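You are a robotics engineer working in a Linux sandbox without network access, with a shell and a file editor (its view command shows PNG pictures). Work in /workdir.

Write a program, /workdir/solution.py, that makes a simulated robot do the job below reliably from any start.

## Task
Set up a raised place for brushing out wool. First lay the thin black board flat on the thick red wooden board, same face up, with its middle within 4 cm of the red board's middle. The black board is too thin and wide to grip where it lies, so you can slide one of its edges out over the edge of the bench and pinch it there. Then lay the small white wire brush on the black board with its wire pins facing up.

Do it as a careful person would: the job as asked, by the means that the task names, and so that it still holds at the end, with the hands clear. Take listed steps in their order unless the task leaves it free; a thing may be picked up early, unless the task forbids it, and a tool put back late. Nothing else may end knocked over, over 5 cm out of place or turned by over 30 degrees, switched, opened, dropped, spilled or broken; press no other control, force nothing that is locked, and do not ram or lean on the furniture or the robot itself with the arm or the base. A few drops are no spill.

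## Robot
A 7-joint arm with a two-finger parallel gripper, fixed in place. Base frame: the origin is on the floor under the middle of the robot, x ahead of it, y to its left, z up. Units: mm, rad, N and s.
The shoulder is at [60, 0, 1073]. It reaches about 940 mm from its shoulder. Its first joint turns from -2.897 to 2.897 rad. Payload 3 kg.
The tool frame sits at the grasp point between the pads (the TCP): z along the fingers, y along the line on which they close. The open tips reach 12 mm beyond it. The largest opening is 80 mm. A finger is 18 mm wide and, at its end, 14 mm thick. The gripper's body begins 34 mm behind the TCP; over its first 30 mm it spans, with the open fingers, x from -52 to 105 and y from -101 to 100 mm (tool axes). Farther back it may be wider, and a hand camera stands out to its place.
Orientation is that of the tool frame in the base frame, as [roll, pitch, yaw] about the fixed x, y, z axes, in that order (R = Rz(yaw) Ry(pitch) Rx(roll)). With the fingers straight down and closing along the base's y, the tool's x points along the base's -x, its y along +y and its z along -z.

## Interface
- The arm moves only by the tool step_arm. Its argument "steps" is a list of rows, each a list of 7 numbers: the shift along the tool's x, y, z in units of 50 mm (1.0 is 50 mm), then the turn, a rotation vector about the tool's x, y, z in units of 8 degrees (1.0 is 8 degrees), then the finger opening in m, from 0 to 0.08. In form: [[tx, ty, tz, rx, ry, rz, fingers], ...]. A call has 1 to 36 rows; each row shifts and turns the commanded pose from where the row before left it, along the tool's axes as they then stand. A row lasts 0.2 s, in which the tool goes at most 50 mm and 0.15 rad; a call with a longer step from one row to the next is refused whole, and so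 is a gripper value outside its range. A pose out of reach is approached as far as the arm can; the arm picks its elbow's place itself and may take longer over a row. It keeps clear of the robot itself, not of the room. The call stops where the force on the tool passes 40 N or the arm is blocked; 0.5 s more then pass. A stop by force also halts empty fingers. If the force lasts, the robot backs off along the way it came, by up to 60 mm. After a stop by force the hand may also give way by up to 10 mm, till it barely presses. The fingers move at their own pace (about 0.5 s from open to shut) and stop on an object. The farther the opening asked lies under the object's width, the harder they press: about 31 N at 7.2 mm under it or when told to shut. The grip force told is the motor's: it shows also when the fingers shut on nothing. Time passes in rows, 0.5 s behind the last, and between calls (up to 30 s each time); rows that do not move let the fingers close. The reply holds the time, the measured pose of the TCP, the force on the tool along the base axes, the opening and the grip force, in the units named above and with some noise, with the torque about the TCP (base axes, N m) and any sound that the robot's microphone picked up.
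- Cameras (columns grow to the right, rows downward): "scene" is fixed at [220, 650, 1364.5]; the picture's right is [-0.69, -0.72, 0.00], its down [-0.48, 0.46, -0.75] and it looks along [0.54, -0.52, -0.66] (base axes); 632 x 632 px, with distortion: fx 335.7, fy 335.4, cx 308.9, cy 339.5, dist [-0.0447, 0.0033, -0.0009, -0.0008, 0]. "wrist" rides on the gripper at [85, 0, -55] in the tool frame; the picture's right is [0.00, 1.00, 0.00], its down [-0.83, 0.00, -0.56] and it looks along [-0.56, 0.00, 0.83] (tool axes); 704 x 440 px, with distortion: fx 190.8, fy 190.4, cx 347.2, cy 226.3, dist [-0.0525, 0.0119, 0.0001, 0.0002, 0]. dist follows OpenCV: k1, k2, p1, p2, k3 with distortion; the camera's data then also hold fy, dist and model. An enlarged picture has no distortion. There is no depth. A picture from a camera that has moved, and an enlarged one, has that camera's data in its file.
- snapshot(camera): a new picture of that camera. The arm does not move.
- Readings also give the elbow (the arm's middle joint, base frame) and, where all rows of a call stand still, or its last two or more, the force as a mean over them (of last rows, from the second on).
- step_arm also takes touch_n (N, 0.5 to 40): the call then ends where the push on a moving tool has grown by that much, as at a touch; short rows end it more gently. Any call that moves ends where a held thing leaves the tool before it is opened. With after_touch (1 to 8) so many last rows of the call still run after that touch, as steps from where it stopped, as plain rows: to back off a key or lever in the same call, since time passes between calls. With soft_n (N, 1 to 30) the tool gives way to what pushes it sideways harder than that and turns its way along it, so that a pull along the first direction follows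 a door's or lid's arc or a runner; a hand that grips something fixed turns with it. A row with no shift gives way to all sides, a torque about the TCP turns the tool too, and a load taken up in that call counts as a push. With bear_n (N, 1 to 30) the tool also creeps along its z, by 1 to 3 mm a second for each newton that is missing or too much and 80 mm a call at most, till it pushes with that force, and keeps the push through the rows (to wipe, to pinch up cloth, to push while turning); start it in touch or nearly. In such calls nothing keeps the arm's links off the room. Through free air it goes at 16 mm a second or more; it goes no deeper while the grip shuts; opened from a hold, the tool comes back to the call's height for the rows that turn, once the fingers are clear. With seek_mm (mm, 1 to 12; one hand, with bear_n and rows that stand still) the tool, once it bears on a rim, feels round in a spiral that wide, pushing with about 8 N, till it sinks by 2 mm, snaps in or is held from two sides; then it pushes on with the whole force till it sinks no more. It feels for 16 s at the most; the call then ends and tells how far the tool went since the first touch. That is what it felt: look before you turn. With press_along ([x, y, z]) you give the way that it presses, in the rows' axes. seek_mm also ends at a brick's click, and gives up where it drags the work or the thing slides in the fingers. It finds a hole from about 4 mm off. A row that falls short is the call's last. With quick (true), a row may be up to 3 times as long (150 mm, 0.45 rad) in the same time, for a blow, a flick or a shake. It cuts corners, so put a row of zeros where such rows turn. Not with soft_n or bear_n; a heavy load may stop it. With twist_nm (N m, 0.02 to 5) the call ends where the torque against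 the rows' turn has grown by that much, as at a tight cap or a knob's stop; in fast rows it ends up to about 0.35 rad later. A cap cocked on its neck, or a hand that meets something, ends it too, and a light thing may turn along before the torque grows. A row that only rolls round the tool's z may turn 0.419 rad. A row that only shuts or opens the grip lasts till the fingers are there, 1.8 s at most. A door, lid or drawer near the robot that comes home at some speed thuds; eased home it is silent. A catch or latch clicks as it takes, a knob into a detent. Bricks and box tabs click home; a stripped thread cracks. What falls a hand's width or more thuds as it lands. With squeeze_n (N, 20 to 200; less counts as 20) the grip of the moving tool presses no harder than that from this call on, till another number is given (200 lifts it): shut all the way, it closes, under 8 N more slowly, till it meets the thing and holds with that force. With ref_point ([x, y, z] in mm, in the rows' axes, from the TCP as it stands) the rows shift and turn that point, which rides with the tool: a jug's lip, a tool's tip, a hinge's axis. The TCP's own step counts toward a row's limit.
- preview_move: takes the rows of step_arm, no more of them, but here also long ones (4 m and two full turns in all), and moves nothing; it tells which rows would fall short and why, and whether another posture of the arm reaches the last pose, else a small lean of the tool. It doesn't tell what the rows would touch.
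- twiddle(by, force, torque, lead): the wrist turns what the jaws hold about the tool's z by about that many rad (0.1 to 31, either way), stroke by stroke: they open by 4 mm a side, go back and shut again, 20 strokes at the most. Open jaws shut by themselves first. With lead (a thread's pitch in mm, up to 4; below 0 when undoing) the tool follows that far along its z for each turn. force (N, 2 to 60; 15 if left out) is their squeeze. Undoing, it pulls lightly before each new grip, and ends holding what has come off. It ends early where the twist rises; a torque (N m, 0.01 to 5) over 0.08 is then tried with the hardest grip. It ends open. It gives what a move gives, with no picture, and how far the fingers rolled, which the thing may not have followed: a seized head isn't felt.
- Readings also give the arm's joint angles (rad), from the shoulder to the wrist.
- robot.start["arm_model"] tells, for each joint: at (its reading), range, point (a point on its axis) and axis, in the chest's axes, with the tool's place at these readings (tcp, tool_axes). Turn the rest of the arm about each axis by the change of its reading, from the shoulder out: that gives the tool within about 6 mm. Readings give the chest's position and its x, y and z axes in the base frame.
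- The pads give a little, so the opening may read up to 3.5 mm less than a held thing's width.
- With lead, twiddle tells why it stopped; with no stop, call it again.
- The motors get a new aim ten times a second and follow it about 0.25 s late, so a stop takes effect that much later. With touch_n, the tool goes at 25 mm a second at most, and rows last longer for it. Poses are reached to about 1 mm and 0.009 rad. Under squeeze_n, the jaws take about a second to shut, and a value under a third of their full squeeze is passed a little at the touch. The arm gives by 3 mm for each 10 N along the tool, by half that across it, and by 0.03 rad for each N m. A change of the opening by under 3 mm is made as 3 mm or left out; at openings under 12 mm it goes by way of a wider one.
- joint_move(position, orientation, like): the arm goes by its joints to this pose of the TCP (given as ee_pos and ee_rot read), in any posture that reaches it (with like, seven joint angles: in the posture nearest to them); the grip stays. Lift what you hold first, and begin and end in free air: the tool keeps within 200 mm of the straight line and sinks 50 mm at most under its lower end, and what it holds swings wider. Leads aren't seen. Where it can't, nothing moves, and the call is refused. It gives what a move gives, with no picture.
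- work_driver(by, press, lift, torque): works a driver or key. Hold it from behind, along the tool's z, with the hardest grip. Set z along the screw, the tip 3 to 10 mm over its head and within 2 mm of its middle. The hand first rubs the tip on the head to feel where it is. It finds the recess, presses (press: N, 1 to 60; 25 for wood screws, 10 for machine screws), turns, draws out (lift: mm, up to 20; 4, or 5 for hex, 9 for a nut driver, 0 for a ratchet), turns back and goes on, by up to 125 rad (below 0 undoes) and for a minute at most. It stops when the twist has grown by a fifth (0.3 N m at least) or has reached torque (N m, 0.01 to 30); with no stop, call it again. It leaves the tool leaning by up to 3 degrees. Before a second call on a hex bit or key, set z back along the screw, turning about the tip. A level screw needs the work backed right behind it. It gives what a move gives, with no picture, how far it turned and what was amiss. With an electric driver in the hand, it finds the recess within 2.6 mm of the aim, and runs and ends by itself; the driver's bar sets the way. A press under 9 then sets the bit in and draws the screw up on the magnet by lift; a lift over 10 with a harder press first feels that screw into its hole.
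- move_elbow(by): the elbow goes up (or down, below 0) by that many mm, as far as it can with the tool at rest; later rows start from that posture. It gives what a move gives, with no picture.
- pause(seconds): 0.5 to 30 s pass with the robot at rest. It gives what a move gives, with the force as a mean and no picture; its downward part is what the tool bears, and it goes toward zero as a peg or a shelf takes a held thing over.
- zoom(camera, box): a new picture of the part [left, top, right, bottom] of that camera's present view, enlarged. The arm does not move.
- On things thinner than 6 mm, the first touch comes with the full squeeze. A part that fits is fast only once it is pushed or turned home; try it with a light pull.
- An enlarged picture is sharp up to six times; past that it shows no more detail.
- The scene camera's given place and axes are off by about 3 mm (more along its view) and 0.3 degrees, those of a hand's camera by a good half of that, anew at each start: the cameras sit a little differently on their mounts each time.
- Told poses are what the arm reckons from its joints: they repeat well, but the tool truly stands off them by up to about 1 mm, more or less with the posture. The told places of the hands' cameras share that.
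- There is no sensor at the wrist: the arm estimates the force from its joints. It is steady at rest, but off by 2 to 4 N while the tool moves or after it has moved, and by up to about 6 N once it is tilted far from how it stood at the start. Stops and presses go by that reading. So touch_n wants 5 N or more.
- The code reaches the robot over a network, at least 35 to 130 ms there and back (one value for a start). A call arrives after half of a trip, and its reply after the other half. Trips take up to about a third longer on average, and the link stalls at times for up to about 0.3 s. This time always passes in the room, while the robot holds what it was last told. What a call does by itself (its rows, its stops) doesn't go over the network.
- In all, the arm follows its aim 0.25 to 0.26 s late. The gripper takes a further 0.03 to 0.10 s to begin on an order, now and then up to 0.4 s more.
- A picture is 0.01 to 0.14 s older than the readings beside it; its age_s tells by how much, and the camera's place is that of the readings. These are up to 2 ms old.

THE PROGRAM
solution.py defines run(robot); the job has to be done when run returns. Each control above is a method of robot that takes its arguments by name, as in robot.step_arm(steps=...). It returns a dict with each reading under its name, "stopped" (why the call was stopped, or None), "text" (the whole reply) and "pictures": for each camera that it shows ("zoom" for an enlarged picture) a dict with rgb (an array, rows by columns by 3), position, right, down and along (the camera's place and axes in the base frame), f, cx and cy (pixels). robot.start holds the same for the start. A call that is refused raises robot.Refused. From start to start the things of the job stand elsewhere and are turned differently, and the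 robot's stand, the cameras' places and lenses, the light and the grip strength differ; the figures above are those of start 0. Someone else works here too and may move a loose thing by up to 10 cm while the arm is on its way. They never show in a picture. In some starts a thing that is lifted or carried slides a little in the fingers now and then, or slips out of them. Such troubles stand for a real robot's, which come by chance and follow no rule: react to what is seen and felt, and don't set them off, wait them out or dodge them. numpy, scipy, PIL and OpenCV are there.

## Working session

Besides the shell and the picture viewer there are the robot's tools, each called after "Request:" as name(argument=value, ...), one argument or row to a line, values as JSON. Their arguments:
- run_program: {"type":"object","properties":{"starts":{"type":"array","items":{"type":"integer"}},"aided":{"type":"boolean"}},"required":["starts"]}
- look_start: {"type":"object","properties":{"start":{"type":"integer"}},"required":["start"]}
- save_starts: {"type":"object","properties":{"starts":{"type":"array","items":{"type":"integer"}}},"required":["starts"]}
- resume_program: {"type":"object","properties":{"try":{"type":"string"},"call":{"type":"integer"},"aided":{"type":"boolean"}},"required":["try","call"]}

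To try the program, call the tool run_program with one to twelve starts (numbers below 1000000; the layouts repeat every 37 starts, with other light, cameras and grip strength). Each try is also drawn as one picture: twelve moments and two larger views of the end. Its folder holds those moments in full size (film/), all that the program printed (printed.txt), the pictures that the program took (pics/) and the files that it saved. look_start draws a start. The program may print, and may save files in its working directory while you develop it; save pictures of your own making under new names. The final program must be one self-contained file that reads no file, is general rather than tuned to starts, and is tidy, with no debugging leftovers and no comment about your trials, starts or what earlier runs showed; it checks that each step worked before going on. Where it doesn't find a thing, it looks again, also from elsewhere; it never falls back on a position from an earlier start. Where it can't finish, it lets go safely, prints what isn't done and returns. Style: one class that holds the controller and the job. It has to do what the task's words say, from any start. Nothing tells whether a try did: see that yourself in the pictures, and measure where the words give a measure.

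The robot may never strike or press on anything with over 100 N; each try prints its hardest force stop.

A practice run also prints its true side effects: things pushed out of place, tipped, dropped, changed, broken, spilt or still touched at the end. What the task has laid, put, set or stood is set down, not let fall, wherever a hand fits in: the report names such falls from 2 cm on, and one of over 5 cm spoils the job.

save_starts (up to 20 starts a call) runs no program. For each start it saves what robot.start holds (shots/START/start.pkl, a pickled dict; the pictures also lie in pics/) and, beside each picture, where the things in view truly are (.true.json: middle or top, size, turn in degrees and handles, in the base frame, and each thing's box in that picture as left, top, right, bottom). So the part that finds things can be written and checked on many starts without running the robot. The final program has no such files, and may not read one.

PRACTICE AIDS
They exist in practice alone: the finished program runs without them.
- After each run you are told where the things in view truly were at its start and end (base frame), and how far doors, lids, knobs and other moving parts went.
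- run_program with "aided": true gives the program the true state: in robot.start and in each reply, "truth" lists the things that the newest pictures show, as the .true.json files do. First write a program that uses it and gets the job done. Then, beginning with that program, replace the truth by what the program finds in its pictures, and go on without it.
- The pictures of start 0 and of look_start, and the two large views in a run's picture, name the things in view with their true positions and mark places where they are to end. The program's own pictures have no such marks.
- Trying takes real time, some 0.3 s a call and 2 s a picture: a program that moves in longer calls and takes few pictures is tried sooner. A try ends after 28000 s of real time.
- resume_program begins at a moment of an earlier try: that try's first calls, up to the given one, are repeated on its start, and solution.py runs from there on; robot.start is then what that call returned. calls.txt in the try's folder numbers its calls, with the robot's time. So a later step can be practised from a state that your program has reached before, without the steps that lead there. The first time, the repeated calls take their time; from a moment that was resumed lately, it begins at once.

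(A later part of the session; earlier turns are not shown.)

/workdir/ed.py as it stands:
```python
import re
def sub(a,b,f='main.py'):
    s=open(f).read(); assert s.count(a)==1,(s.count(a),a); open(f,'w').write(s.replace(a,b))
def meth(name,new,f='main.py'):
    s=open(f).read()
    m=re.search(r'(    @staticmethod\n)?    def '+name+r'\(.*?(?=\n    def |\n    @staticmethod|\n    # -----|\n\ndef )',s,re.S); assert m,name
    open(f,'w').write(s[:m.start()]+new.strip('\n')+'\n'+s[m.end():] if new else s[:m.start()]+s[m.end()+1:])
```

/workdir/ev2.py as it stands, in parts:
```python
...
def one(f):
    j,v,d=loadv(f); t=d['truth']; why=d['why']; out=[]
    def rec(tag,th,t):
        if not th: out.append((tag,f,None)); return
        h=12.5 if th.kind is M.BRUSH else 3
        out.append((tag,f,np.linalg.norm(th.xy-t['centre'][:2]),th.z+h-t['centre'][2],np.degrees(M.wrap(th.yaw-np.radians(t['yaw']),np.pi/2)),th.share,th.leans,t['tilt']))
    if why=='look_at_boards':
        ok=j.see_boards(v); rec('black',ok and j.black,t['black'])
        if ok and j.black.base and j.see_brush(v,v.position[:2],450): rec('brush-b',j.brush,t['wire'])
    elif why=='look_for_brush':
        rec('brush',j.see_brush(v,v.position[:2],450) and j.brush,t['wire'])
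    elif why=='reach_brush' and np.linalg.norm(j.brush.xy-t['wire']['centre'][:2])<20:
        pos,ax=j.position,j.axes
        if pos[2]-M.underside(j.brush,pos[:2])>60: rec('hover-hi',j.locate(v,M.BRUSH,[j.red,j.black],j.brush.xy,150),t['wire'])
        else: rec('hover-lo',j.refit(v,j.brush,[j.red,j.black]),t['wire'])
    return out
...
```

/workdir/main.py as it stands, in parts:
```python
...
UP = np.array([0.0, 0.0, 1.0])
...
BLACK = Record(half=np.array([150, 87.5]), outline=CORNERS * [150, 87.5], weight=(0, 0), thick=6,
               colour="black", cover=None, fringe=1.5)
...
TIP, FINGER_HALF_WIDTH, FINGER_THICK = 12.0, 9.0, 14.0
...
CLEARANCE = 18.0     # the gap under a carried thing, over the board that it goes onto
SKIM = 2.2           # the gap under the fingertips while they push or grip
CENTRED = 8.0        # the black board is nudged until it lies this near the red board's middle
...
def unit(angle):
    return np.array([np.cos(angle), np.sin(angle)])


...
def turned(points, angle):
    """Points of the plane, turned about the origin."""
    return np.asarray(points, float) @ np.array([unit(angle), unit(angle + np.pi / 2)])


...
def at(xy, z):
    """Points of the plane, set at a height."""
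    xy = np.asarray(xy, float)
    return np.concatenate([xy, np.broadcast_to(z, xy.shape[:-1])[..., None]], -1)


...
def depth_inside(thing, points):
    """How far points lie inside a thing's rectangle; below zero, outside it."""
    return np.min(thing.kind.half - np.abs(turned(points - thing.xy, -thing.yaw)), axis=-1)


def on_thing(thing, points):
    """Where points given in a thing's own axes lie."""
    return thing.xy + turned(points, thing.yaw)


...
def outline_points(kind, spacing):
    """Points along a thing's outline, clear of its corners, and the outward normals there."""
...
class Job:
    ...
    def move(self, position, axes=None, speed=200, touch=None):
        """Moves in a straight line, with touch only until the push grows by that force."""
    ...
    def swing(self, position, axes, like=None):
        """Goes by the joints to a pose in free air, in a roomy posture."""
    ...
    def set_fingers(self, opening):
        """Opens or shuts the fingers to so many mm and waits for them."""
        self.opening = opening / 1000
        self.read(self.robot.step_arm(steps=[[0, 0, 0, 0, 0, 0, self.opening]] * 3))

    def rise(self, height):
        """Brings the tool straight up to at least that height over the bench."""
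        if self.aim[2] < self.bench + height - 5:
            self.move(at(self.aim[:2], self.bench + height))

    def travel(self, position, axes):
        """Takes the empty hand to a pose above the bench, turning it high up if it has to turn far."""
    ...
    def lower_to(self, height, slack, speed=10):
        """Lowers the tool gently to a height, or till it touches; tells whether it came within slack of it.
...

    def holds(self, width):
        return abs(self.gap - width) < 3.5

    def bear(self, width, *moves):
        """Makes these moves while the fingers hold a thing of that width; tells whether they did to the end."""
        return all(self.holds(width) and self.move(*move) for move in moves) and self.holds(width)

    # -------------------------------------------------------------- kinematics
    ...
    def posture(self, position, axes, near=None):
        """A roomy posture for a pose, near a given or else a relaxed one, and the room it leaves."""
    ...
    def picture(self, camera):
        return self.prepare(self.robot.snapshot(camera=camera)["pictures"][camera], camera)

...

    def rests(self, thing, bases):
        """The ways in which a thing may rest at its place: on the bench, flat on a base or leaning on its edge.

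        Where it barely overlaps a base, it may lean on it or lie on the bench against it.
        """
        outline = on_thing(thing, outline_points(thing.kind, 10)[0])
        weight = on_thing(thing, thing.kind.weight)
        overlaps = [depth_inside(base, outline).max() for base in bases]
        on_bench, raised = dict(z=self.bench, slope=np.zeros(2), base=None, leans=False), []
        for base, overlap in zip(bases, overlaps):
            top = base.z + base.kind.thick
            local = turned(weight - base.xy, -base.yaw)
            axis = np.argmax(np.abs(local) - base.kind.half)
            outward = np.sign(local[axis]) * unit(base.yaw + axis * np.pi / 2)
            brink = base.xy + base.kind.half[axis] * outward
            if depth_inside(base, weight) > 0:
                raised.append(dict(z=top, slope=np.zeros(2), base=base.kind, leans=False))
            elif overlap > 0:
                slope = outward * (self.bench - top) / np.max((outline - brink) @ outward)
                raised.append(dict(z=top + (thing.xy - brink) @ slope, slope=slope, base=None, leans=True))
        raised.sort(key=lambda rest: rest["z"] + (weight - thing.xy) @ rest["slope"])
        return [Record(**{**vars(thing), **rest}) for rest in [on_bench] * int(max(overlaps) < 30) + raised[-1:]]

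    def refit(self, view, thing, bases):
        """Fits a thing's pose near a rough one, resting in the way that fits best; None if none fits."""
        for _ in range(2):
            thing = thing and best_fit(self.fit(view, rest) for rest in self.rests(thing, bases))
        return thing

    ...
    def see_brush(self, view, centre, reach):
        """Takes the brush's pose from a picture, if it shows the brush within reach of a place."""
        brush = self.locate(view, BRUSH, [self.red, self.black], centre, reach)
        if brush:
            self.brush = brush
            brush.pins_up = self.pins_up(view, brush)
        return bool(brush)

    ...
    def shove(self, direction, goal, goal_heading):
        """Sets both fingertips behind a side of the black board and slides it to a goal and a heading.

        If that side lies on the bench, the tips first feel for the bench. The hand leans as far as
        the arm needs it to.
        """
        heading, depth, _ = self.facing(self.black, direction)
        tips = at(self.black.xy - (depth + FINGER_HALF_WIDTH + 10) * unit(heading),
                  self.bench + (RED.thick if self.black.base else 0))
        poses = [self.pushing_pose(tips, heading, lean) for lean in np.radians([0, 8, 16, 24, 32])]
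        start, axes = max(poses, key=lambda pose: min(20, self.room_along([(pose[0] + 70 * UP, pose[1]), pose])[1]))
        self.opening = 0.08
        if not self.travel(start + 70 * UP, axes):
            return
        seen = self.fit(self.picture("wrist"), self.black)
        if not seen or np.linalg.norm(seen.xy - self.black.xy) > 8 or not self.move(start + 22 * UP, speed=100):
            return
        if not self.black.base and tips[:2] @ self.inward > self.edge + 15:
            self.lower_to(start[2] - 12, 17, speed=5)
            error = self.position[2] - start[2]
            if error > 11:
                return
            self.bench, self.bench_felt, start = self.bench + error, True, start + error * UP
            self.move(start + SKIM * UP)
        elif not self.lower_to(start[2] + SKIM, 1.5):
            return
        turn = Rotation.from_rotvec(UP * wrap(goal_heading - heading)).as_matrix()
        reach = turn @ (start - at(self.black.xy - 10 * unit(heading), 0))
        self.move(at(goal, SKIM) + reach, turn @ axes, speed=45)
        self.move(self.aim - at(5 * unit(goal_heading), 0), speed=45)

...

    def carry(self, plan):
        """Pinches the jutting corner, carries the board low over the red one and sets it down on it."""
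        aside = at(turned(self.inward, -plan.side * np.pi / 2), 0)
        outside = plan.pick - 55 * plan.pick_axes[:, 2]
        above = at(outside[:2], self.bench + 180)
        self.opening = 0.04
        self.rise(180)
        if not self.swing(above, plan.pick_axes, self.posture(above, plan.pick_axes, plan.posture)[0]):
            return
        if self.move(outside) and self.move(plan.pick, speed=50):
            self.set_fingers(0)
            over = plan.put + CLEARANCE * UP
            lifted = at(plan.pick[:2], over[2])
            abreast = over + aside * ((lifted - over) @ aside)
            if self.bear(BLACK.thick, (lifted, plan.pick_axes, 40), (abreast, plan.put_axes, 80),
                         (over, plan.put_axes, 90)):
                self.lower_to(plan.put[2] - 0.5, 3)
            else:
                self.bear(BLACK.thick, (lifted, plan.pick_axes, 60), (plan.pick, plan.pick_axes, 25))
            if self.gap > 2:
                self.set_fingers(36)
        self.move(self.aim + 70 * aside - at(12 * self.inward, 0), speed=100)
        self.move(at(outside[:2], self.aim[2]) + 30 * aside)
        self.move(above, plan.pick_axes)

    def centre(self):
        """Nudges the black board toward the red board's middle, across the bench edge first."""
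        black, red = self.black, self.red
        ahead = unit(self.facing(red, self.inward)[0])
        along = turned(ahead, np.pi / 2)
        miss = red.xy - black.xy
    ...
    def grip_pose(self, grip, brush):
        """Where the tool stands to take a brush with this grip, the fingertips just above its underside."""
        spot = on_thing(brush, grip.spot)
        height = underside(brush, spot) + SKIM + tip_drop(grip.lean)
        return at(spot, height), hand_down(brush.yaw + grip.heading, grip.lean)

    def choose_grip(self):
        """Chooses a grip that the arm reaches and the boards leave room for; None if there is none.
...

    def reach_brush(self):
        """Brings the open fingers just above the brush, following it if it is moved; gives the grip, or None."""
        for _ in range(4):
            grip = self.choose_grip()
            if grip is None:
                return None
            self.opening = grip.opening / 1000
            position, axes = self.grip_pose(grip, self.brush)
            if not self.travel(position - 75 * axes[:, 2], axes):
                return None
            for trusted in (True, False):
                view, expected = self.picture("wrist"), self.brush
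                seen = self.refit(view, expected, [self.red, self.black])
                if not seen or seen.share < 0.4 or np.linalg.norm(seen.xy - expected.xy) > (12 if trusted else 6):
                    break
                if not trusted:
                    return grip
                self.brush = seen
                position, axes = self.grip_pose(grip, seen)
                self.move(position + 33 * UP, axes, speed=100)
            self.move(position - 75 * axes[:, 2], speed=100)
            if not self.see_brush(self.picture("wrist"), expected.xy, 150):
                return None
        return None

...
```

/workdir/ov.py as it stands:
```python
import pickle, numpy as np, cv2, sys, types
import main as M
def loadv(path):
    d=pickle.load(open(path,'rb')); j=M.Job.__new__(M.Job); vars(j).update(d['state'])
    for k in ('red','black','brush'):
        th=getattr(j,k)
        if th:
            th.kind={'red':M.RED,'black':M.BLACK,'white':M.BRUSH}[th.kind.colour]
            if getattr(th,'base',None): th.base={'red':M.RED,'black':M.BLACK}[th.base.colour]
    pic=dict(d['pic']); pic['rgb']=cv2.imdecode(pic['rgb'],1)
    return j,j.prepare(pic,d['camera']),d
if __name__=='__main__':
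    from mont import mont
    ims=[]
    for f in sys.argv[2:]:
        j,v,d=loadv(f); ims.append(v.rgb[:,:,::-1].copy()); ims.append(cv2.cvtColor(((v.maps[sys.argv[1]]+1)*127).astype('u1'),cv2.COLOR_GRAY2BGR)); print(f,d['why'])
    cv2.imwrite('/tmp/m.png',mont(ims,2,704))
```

```bash
cd /workdir && python3 - <<'E'
from ed import *
meth('rests','''
    def rests(self, thing, bases):
        """The ways in which a thing may rest at its place: on the bench, flat on a base or leaning on its edge.

        Where it barely overlaps a base, it may lean on it or lie on the bench against it.
        """
        outline = on_thing(thing, outline_points(thing.kind, 10)[0])
        weight = on_thing(thing, thing.kind.weight)
        rests = [dict(z=self.bench, slope=np.zeros(2), base=None, leans=False)]
        overlaps = [depth_inside(base, outline).max() for base in bases]
        for base, overlap in zip(bases, overlaps):
            top = base.z + base.kind.thick
            local = turned(weight - base.xy, -base.yaw)
            axis = np.argmax(np.abs(local) - base.kind.half)
            outward = np.sign(local[axis]) * unit(base.yaw + axis * np.pi / 2)
            brink = base.xy + base.kind.half[axis] * outward
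            if depth_inside(base, weight) > 0:
                rests.append(dict(z=top, slope=np.zeros(2), base=base.kind, leans=False))
            elif overlap > 0:
                slope = outward * (self.bench - top) / np.max((outline - brink) @ outward)
                rests.append(dict(z=top + (thing.xy - brink) @ slope, slope=slope, base=None, leans=True))
        highest = max(rests, key=lambda rest: rest["z"] + (weight - thing.xy) @ rest["slope"])
        likely = [rests[0], highest] if highest["leans"] and max(overlaps) < 25 else [highest]
        return [Record(**{**vars(thing), **rest}) for rest in likely]
''')
meth('reach_brush','''
    def reach_brush(self):
        """Brings the open fingers just above the brush, following it if it is moved; gives the grip, or None."""
        for _ in range(6):
            grip, expected = self.choose_grip(), self.brush
            if grip is None:
                return None
            self.opening = grip.opening / 1000
            position, axes = self.grip_pose(grip, expected)
            if not self.travel(position - 75 * axes[:, 2], axes):
                return None
            if not self.see_brush(self.picture("wrist"), expected.xy, 150):
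                return None
            if np.linalg.norm(self.brush.xy - expected.xy) < 12 and abs(self.brush.z - expected.z) < 4:
                position, axes = self.grip_pose(grip, self.brush)
                self.move(position + 33 * UP, axes, speed=100)
                seen = self.refit(self.picture("wrist"), self.brush, [self.red, self.black])
                if seen and seen.share > 0.4 and np.linalg.norm(seen.xy - self.brush.xy) < 6:
                    return grip
        return None
''')
meth('holds','''
    def holds(self, width):
        """Whether the shut fingers hold a thing of that width; if they have come loose, they are shut again."""
        if self.gap > width + 2:
            self.set_fingers(0)
        return abs(self.gap - width) < 3.5
''')
meth('carry','''
    def carry(self, plan):
        """Pinches the jutting corner, carries the board low over the red one and sets it down on it.

        If the carry fails with the board still in the fingers, it is set back where it was.
        """
        aside = at(turned(self.inward, -plan.side * np.pi / 2), 0)
        outside = plan.pick - 55 * plan.pick_axes[:, 2]
        above = at(outside[:2], self.bench + 180)
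        self.opening = 0.044
        self.rise(180)
        if not self.swing(above, plan.pick_axes, self.posture(above, plan.pick_axes, plan.posture)[0]):
            return
        if self.move(outside) and self.move(plan.pick, speed=50):
            self.set_fingers(0)
            over = plan.put + CLEARANCE * UP
            lifted = at(plan.pick[:2], over[2])
            abreast = over + aside * ((lifted - over) @ aside)
            if self.bear(BLACK.thick, (lifted, plan.pick_axes, 40), (abreast, plan.put_axes, 50),
                         (over, plan.put_axes, 50)):
                self.lower_to(plan.put[2] - 0.5, 3)
            elif self.gap > 2:
                self.move(at(plan.pick[:2], self.aim[2]), plan.pick_axes, 50)
                self.move(plan.pick, speed=15)
            if self.gap > 2:
                self.set_fingers(44)
        self.move(self.aim + 70 * aside - at(12 * self.inward, 0), speed=100)
        self.move(at(outside[:2], self.aim[2]) + 30 * aside)
        self.move(above, plan.pick_axes)
''')
sub("(depth + FINGER_HALF_WIDTH + 10) * unit(heading),","(depth + FINGER_HALF_WIDTH + RUN_UP) * unit(heading),")
sub("self.black.xy - 10 * unit(heading), 0))","self.black.xy - RUN_UP * unit(heading), 0))")
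sub("np.linalg.norm(seen.xy - self.black.xy) > 8 or","np.linalg.norm(seen.xy - self.black.xy) > RUN_UP or")
sub('''SKIM = 2.2 ''','''RUN_UP = 16.0        # how far behind a side of the black board the fingers come down to push it
SKIM = 2.2 ''')
E
time python3 ev2.py '01[0-7]_*' 020_start9 | grep -v "hover-lo 020_start9"
```

```text
brush-b 010_start0/view18.pkl e5 z4 yaw-3.1 sh0.81 leans True tilt 17
black 012_start55/view05.pkl e8 z0 yaw0.1 sh0.80 leans False tilt 0
brush-b 012_start61/view12.pkl e3 z-7 yaw-2.3 sh0.69 leans False tilt 12
black 013_start71/view05.pkl e8 z0 yaw0.2 sh0.76 leans False tilt 0
brush-b 013_start72/view16.pkl e8 z4 yaw-3.5 sh0.73 leans True tilt 13
hover-hi 014_start73/view10.pkl e19 z0 yaw-2.3 sh1.00 leans False tilt 0
black 015_start1/view07.pkl e8 z0 yaw-0.0 sh0.73 leans False tilt 0
black 017_start1/view07.pkl e8 z0 yaw-0.2 sh0.71 leans False tilt 0
black 017_start6/view07.pkl e9 z0 yaw-0.9 sh0.60 leans False tilt 6
710
real	1m23.812s
user	2m39.910s
sys	0m5.566s
```

```bash
cd /workdir && python3 ov.py black runs/012_start55/view05.pkl runs/017_start1/view07.pkl
```

```text
runs/012_start55/view05.pkl look_at_boards
runs/017_start1/view07.pkl look_at_boards
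```

View /tmp/m.png

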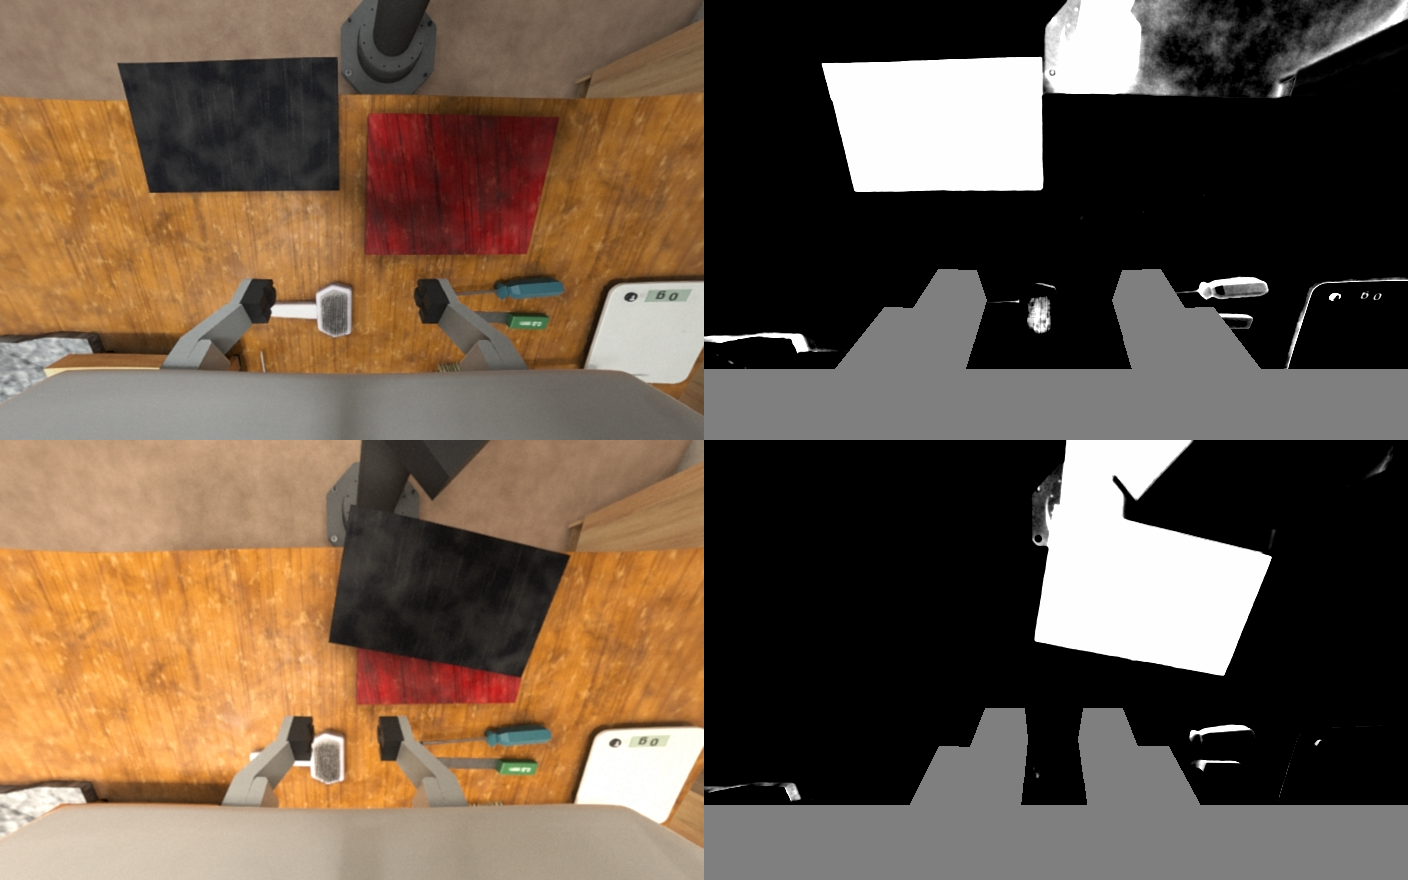

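```bash
cd /workdir && wc -l main.py dbg.py && sed -n 1,420p main.py
```

```text
  930 main.py
   73 dbg.py
 1003 total
"""Lay the thin black board on the red board, then the wire brush on the black board.

Lengths are in mm and angles in rad, in the base frame. A thing's pose is the place of its
middle (xy), its heading (yaw) and the height of its underside (z).
"""
from itertools import product
from types import SimpleNamespace as Record

import cv2
import numpy as np
from scipy.spatial.transform import Rotation

UP = np.array([0.0, 0.0, 1.0])

# The things: their outline (anticlockwise), centre of weight and thickness, their colour, the colour
# of what may lie on them, and by how many pixels their patch of colour falls short of the outline.
CORNERS = np.array([[1, 1], [-1, 1], [-1, -1], [1, -1]], float)
BLACK = Record(half=np.array([150, 87.5]), outline=CORNERS * [150, 87.5], weight=(0, 0), thick=6,
               colour="black", cover=None, fringe=1.5)
RED = Record(half=np.array([130, 100.0]), outline=CORNERS * [130, 100], weight=(0, 0), thick=18,
             colour="red", cover="black", fringe=0.5)
BRUSH_SIDE = np.array([[85, 7], [74, 12.5], [-24, 15.5], [-24, 37], [-54, 54], [-85, 45]])
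BRUSH = Record(outline=np.concatenate([BRUSH_SIDE, BRUSH_SIDE[::-1] * [1, -1]]), weight=(-29, 0), thick=12,
               colour="white", cover=None, fringe=0.0)
PIN_FIELD = np.array([[-31, 33], [-54, 46], [-83, 38], [-83, -38], [-54, -46], [-31, -33]], float)
HEAD_MIDDLE, HEAD_WIDTH = -54.5, 60.5
HANDLE_GRIPS = ((-4, 30.0), (20, 28.8), (45, 27.3))   # places along the handle, and its width there

# The hand, in tool axes.
TIP, FINGER_HALF_WIDTH, FINGER_THICK = 12.0, 9.0, 14.0
CAMERA = np.array([85.0, 0.0, -55.0])
HAND_CORNERS = np.array([[x, y, z] for x, half_y, z in (
    (9, 20, 12), (-9, 20, 12), (22, 100, -34), (-22, 100, -34), (32, 100, -48), (-32, 100, -48),
    (-52, 20, -44), (-52, 20, -80), (85, 15, -36), (105, 15, -50)) for y in (-half_y, half_y)], float)

# The arm: modified Denavit-Hartenberg rows (a, d, alpha) and how the readings map to their angles.
LINKS = [(0, 0, 0), (0, 0, -np.pi / 2), (0, 316, np.pi / 2), (82.5, 0, np.pi / 2),
         (-82.5, 384, -np.pi / 2), (0, 0, np.pi / 2), (88, 0, np.pi / 2)]
FLANGE = (0, 207, 0, 0.75 * np.pi)
JOINT_SIGN = np.array([1, 1, 1, -1, 1, -1, 1])
JOINT_ZERO = np.array([0, 0, 0, 0, 0, np.pi, np.pi / 4])
# Rows of balls that cover the arm: link, first and last centre, radius, count.
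HULL = [(1, (0, 0, -60), (0, 0, 60), 62, 3), (2, (0, 0, -220), (0, 0, -70), 62, 3),
        (3, (0, 0, -60), (0, 0, 60), 62, 3), (4, (0, 0, -310), (0, 0, -210), 60, 3),
        (4, (0, 80, -200), (0, 80, -60), 30, 4), (4, (0, 60, 0), (0, 60, 0), 55, 1),
        (5, (0, 0, -30), (0, 0, 10), 52, 2), (6, (0, 0, -40), (0, 0, 80), 47, 4),
        (7, (0, -72, -68), (0, 72, -68), 34, 5), (7, (85, -15, -62), (85, 15, -62), 24, 2)]
BALL_LINK = np.array([link for link, _, _, _, count in HULL for _ in range(count)])
BALL_RADIUS = np.array([radius for _, _, _, radius, count in HULL for _ in range(count)])
BALL_CENTRE = np.concatenate([np.linspace(a, b, count) for _, a, b, _, count in HULL])
# The robot's own stand, from the shoulder: its top plate and its mast.
PLATE_CENTRE, PLATE_HALF = np.array([-60, 50, -353]), np.array([163, 177, 20])
MAST = np.array([-220, 173])

OVERHANG = 46.0      # how far the black board is drawn out over the bench edge
PINCH_DEPTH = 17.0   # how far inside the corner's two edges it is pinched
CLEARANCE = 18.0     # the gap under a carried thing, over the board that it goes onto
RUN_UP = 16.0        # how far behind a side of the black board the fingers come down to push it
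SKIM = 2.2           # the gap under the fingertips while they push or grip
CENTRED = 8.0        # the black board is nudged until it lies this near the red board's middle
TOLERATED = 32.0     # or, if nudging does not get it there, this near
MOST_STEPS = 30      # after so many steps the job is given up


def unit(angle):
    return np.array([np.cos(angle), np.sin(angle)])


def bearing(vector):
    return np.arctan2(vector[1], vector[0])


def turned(points, angle):
    """Points of the plane, turned about the origin."""
    return np.asarray(points, float) @ np.array([unit(angle), unit(angle + np.pi / 2)])


def wrap(angle, period=2 * np.pi):
    return (angle + period / 2) % period - period / 2


def at(xy, z):
    """Points of the plane, set at a height."""
    xy = np.asarray(xy, float)
    return np.concatenate([xy, np.broadcast_to(z, xy.shape[:-1])[..., None]], -1)


def ramp(values, zero, one):
    return np.clip((values - zero) / (one - zero), 0, 1)


def hand_down(heading, lean=0.0):
    """Fingers down, the camera on the side of the heading; the fingers lean toward that side."""
    side = at(unit(heading), 0)
    x, z = side * np.cos(lean) + UP * np.sin(lean), side * np.sin(lean) - UP * np.cos(lean)
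    return np.stack([x, np.cross(z, x), z], 1)


def tip_drop(lean):
    """How far the fingertips of a leaning hand reach below the TCP."""
    return TIP * np.cos(lean) + FINGER_HALF_WIDTH * np.sin(lean)


def hand_level(heading, side):
    """Fingers level along the heading, one above the other; the camera left (1) or right (-1)."""
    y, z = UP * side, at(unit(heading), 0)
    return np.stack([np.cross(y, z), y, z], 1)


def link_transform(a, d, alpha, angle):
    c, s, ca, sa = np.cos(angle), np.sin(angle), np.cos(alpha), np.sin(alpha)
    rows = [[c, -s, 0, a], [s * ca, c * ca, -sa, -d * sa], [s * sa, c * sa, ca, d * ca], [0, 0, 0, 1]]
    return np.stack([np.stack(np.broadcast_arrays(*row, c)[:4], -1) for row in rows], -2)


def depth_inside(thing, points):
    """How far points lie inside a thing's rectangle; below zero, outside it."""
    return np.min(thing.kind.half - np.abs(turned(points - thing.xy, -thing.yaw)), axis=-1)


def on_thing(thing, points):
    """Where points given in a thing's own axes lie."""
    return thing.xy + turned(points, thing.yaw)


def underside(thing, points):
    """The height of a thing's underside at points of the plane."""
    return thing.z + (points - thing.xy) @ thing.slope


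def outline_points(kind, spacing):
    """Points along a thing's outline, clear of its corners, and the outward normals there."""
    points, normals = [], []
    for a, b in zip(kind.outline, np.roll(kind.outline, -1, 0)):
        length = np.linalg.norm(b - a)
        along = (b - a) / length
        for distance in np.linspace(4, length - 4, max(2, int(length / spacing))):
            points.append(a + along * distance)
            normals.append([along[1], -along[0]])
    return np.array(points), np.array(normals)


def best_fit(things):
    """Of fitted poses, the one with which most of the outline agrees; None if there is none."""
    return max(filter(None, things), key=lambda thing: thing.share, default=None)


class Job:
    """The controller of the arm, what finds things in its pictures, and the job itself."""

    def __init__(self, robot):
        self.robot = robot
        model = robot.start["arm_model"]
        self.low, self.high = np.array(model["range"]).T
        self.shoulder = np.array(robot.start["chest position"]) + model["point"][0]
        self.scene_camera = np.array(robot.start["pictures"]["scene"]["position"])
        self.opening = 0.08
        self.read(robot.start, reached=False)
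        self.bench = None    # height of the bench top
        self.bench_felt = False
        self.inward = None   # direction across the bench edge, away from the robot
        self.edge = None     # where the edge lies along that direction
        self.red = self.black = self.brush = None
        self.nudges = 0

    # ------------------------------------------------------------------ moving

    def read(self, reply, reached=True):
        """Takes in the readings of a reply; tells whether the tool is where it was sent."""
        self.position = np.array(reply["ee_pos"])
        self.axes = Rotation.from_euler("xyz", reply["ee_rot"]).as_matrix()
        self.joints = np.array(reply["joint angles"])
        self.gap = reply["finger_gap"]
        reached = (reached and not reply["stopped"] and np.linalg.norm(self.position - self.aim) < 4
                   and Rotation.from_matrix(self.axes.T @ self.aim_axes).magnitude() < 0.04)
        if not reached:
            self.aim, self.aim_axes = self.position, self.axes
        return reached

    def rows(self, position, axes, speed):
        """The rows of a straight, evenly turning move from the commanded pose."""
        shift = position - self.aim
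        turn = Rotation.from_matrix(self.aim_axes.T @ axes).as_rotvec()
        count = int(max(np.linalg.norm(shift) / (0.2 * speed),
                        np.linalg.norm(turn) / min(0.14, speed / 1000))) + 1
        rows = []
        for done in np.arange(count) / count:
            now = self.aim_axes @ Rotation.from_rotvec(turn * done).as_matrix()
            rows.append([*(shift @ now / count / 50).tolist(),
                         *(np.degrees(turn) / count / 8).tolist(), self.opening])
        return rows

    def move(self, position, axes=None, speed=200, touch=None):
        """Moves in a straight line, with touch only until the push grows by that force."""
        axes = self.aim_axes if axes is None else axes
        rows = self.rows(position, axes, speed)
        options = {} if touch is None else {"touch_n": touch}
        for first in range(0, len(rows), 36):
            reply = self.robot.step_arm(steps=rows[first:first + 36], **options)
            if reply["stopped"]:
                break
        self.aim, self.aim_axes = position, axes
        return self.read(reply)

    def swing(self, position, axes, like=None):
        """Goes by the joints to a pose in free air, in a roomy posture."""
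        like = self.posture(position, axes)[0] if like is None else like
        if like is None:
            return False
        try:
            reply = self.robot.joint_move(position=position.tolist(), like=like.tolist(),
                                          orientation=Rotation.from_matrix(axes).as_euler("xyz").tolist())
        except self.robot.Refused:
            return False
        self.aim, self.aim_axes = position, axes
        return self.read(reply)

    def set_fingers(self, opening):
        """Opens or shuts the fingers to so many mm and waits for them."""
        self.opening = opening / 1000
        self.read(self.robot.step_arm(steps=[[0, 0, 0, 0, 0, 0, self.opening]] * 3))

    def rise(self, height):
        """Brings the tool straight up to at least that height over the bench."""
        if self.aim[2] < self.bench + height - 5:
            self.move(at(self.aim[:2], self.bench + height))

    def travel(self, position, axes):
        """Takes the empty hand to a pose above the bench, turning it high up if it has to turn far."""
        if Rotation.from_matrix(self.aim_axes.T @ axes).magnitude() < 0.9:
            self.rise(min(position[2] - self.bench, 90))
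            if self.move(position, axes):
                return True
        self.rise(170)
        above = self.within_reach(at(position[:2], max(position[2], self.bench + 170)), axes)
        return self.swing(above, axes) and (np.allclose(above, position) or self.move(position, axes))

    def lower_to(self, height, slack, speed=10):
        """Lowers the tool gently to a height, or till it touches; tells whether it came within slack of it.

        The force reading is rough, so a touch higher up than that has to come twice.
        """
        target = at(self.aim[:2], height)
        self.move(target, speed=speed, touch=6)
        if self.position[2] > height + slack:
            self.move(self.aim + 4 * UP)
            self.move(target, speed=speed, touch=6)
        return self.position[2] <= height + slack

    def holds(self, width):
        """Whether the shut fingers hold a thing of that width; if they have come loose, they are shut again."""
        if self.gap > width + 2:
            self.set_fingers(0)
        return abs(self.gap - width) < 3.5

    def bear(self, width, *moves):
        """Makes these moves while the fingers hold a thing of that width; tells whether they did to the end."""
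        return all(self.holds(width) and self.move(*move) for move in moves) and self.holds(width)

    # -------------------------------------------------------------- kinematics

    def balls(self, joints):
        """The centres of the balls that cover the arm, for any number of postures."""
        angles = joints * JOINT_SIGN + JOINT_ZERO
        frames = [np.eye(4)]
        for number, link in enumerate(LINKS):
            frames.append(frames[-1] @ link_transform(*link, angles[..., number]))
        frames = np.stack(frames[1:] + [frames[-1] @ link_transform(*FLANGE)], -3)[..., BALL_LINK, :, :]
        return self.shoulder + frames[..., :3, 3] + np.einsum("...ij,...j->...i", frames[..., :3, :3], BALL_CENTRE)

    def postures(self, position, axes):
        """Postures that reach a pose, solved in closed form for a range of last-joint angles."""
        tool = np.eye(4)
        tool[:3, :3], tool[:3, 3] = axes, position - self.shoulder
        q7 = np.linspace(self.low[6], self.high[6], 160) + JOINT_ZERO[6]
        wrist = tool @ np.linalg.inv(link_transform(*LINKS[6], q7) @ link_transform(*FLANGE))
        back = -np.einsum("nji,nj->ni", wrist[:, :3, :3], wrist[:, :3, 3])
        upper, offset, fore = LINKS[2][1], LINKS[3][0], LINKS[4][1]
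        a, b = np.hypot(upper, offset), np.hypot(fore, offset)
        found = []
        with np.errstate(invalid="ignore"):
            q4 = (np.arctan2(upper, offset) + np.arctan2(fore, offset) - 2 * np.pi
                  + np.arccos((a * a + b * b - np.sum(back ** 2, 1)) / (2 * a * b)))
            elbow = link_transform(*LINKS[3], q4)
            forearm = elbow @ link_transform(*LINKS[4], 0.0)
            due = np.einsum("nji,nj->ni", forearm[:, :3, :3], -upper * UP - forearm[:, :3, 3])
            for bend, flip in product((1, -1), repeat=2):
                q6 = np.arctan2(back[:, 0], back[:, 1]) + bend * np.arccos(due[:, 2] / np.hypot(*back.T[:2]))
                sixth = link_transform(*LINKS[5], q6)
                q5 = bearing(due.T) - bearing(np.einsum("nij,nj->in", sixth[:, :3, :3], back))
                rest = (elbow @ link_transform(*LINKS[4], q5) @ sixth)[:, :3, :3]
                third = wrist[:, :3, :3] @ rest.transpose(0, 2, 1)
                q1 = np.arctan2(flip * third[:, 1, 2], flip * third[:, 0, 2])
                q2 = flip * np.arccos(third[:, 2, 2])
                q3 = np.arctan2(flip * third[:, 2, 1], -flip * third[:, 2, 0])
                found.append((np.stack([q1, q2, q3, q4, q5, q6, q7], 1) - JOINT_ZERO) * JOINT_SIGN)
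            middle = (self.low + self.high) / 2
            found = middle + wrap(np.concatenate(found) - middle)
        return found[np.all((found > self.low) & (found < self.high), 1)]

    def room(self, joints):
        """The room that postures leave, in mm: to what stands about, to the arm and to the joints' ends."""
        def outside(excess):
            return np.linalg.norm(np.maximum(excess, 0), axis=-1) + np.minimum(excess.max(-1), 0)

        balls = self.balls(joints)
        own = balls - self.shoulder
        plate = outside(np.abs(own - PLATE_CENTRE) - PLATE_HALF) - BALL_RADIUS
        mast = np.linalg.norm(own[..., :2] - MAST, axis=-1) - 30 - BALL_RADIUS
        trunk = np.linalg.norm(at(own[..., :2], np.maximum(own[..., 2], 0)), axis=-1) - 75 - BALL_RADIUS
        camera = np.linalg.norm(balls - self.scene_camera, axis=-1) - 30 - BALL_RADIUS
        edge = -np.inf if self.edge is None else self.edge
        across = np.zeros(balls.shape[:-1]) if self.edge is None else balls[..., :2] @ self.inward
        bench = outside(np.stack([edge - across, balls[..., 2] - self.bench], -1)) - BALL_RADIUS
        ends = 250 * np.minimum(joints - self.low, self.high - joints)
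        straight = 150 * (joints[..., 3:4] - 0.55)
        return np.concatenate([plate, mast, camera, trunk[..., BALL_LINK >= 4], bench[..., BALL_LINK < 7],
                               ends, straight], -1).min(-1)

    def posture(self, position, axes, near=None):
        """A roomy posture for a pose, near a given or else a relaxed one, and the room it leaves."""
        found = self.postures(position, axes)
        if near is None:
            near = np.array([bearing(position - self.shoulder), 0.4, 0, 2, 0, 1, -0.8])
        else:
            found = found[np.abs(found - near).max(1) < 1.3]
        if not len(found):
            return None, -np.inf
        room = self.room(found)
        best = np.argmax(np.minimum(room, 60) - 25 * np.linalg.norm(found - near, axis=1))
        return found[best], room[best]

    def room_along(self, poses):
        """The posture in which to begin a path through these poses, and the least room on the way."""
        first, least = self.posture(*poses[0])
        posture = first
        for pose in poses[1:]:
            if least > 0:
                posture, room = self.posture(*pose, posture)
                least = min(least, room)
        return first, least

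    def within_reach(self, position, axes):
        """The nearest place on the line from the shoulder at which the arm holds these axes with ease."""
        outward = at(unit(bearing(position - self.shoulder)), 0)
        sense = -1 if (position - self.shoulder) @ outward > 500 else 1
        for shift in range(0, 400, 20):
            if self.posture(position + sense * shift * outward, axes)[1] > 40:
                return position + sense * shift * outward
        return position

    # ------------------------------------------------------------------ seeing

    def picture(self, camera):
        return self.prepare(self.robot.snapshot(camera=camera)["pictures"][camera], camera)

    def prepare(self, picture, camera):
        """Adds colour maps to a picture: 1 where a colour is, -1 where not, 0 where the robot hides it."""
        view = Record(**picture)
        r, g, b = np.moveaxis(cv2.GaussianBlur(view.rgb.astype(np.float32), (0, 0), 0.6), -1, 0)
        view.value = np.maximum(np.maximum(r, g), b)
        saturation = (r - b) / (view.value + 8)
        yellowness = (g - b) / np.maximum(r - b, 8)
        yellow = ramp(yellowness, 0.2, 0.34)
        wood_saturation = max(0.5, np.percentile(saturation * yellow, 85))
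        view.seen = self.unhidden(view, camera)
        maps = {"red": (1 - yellow) * ramp((r - g) / (view.value + 8), 0.17, 0.26) * ramp(r - g, 8, 18),
                "black": ramp(view.value, 120, 85) * ramp((r - b) / (view.value + 45), 0.34, 0.22),
                "white": ramp(view.value, 85, 125) * ramp(saturation, 0.46, 0.28) * ramp(r - g, 55, 35),
                "wood": yellow * ramp(saturation / wood_saturation, 0.64, 0.82)}
        view.maps = {name: (2 * share - 1) * view.seen for name, share in maps.items()}
        return view

    def unhidden(self, view, camera):
        """1 for the pixels that the robot itself does not cover."""
        seen = np.ones(view.rgb.shape[:2], np.float32)
        if camera == "wrist":
            for side, (thick, front, back) in product((1, -1), ((17, 14, -10), (30, -8, -36))):
                box = np.array(list(product((-13, 13), side * (self.gap / 2 + np.array([-3, thick])), (front, back))))
                pixels = self.project(view, self.position + box @ self.axes.T)
                cv2.fillConvexPoly(seen, cv2.convexHull(pixels.astype(np.int32)), 0)
            seen[int(self.project(view, self.position + self.axes @ [25, 0, -33])[1]):] = 0
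        else:
            balls = self.balls(self.joints)
            depths = (balls - view.position) @ view.along
            for pixel, depth, radius in zip(self.project(view, balls), depths, BALL_RADIUS):
                if depth > radius:
                    cv2.circle(seen, pixel.astype(int).tolist(), int(view.f * (radius + 12) / depth), 0, -1)
        return seen

    @staticmethod
    def project(view, points):
        """The pixels of points; far off the picture for those that the camera cannot face."""
        offset = points - view.position
        depth = np.maximum(offset @ view.along, 1e-3)
        x, y = offset @ view.right / depth, offset @ view.down / depth
        facing = x * x + y * y < 7
        x, y = np.where(facing, x, 0), np.where(facing, y, 0)
        k1, k2, p1, p2, k3 = getattr(view, "dist", np.zeros(5))
        square = x * x + y * y
        gain = 1 + square * (k1 + square * (k2 + square * k3))
        u = view.cx + view.f * (x * gain + 2 * p1 * x * y + p2 * (square + 2 * x * x))
        v = view.cy + getattr(view, "fy", view.f) * (y * gain + p1 * (square + 2 * y * y) + 2 * p2 * x * y)
        return np.where(facing[..., None], np.stack([u, v], -1), -1000)

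    def sample(self, view, image, points):
        """An image's values at a two-dimensional array of points; 0 off the picture."""
        return cv2.remap(image, self.project(view, points).astype(np.float32), None, cv2.INTER_LINEAR)

    @staticmethod
    def grid(centre, reach, step):
        ticks = np.arange(-round(reach / step), round(reach / step) + 1) * step
        return centre + np.stack(np.meshgrid(ticks, ticks), -1)

    def evidence(self, view, kind, covered):
        """The colour map of a thing; where it shows what may lie on the thing, at least that value."""
        image = view.maps[kind.colour]
        if kind.cover is None:
            return image
        return np.where(image + view.maps[kind.cover] > -1, np.maximum(image, covered), image)
```

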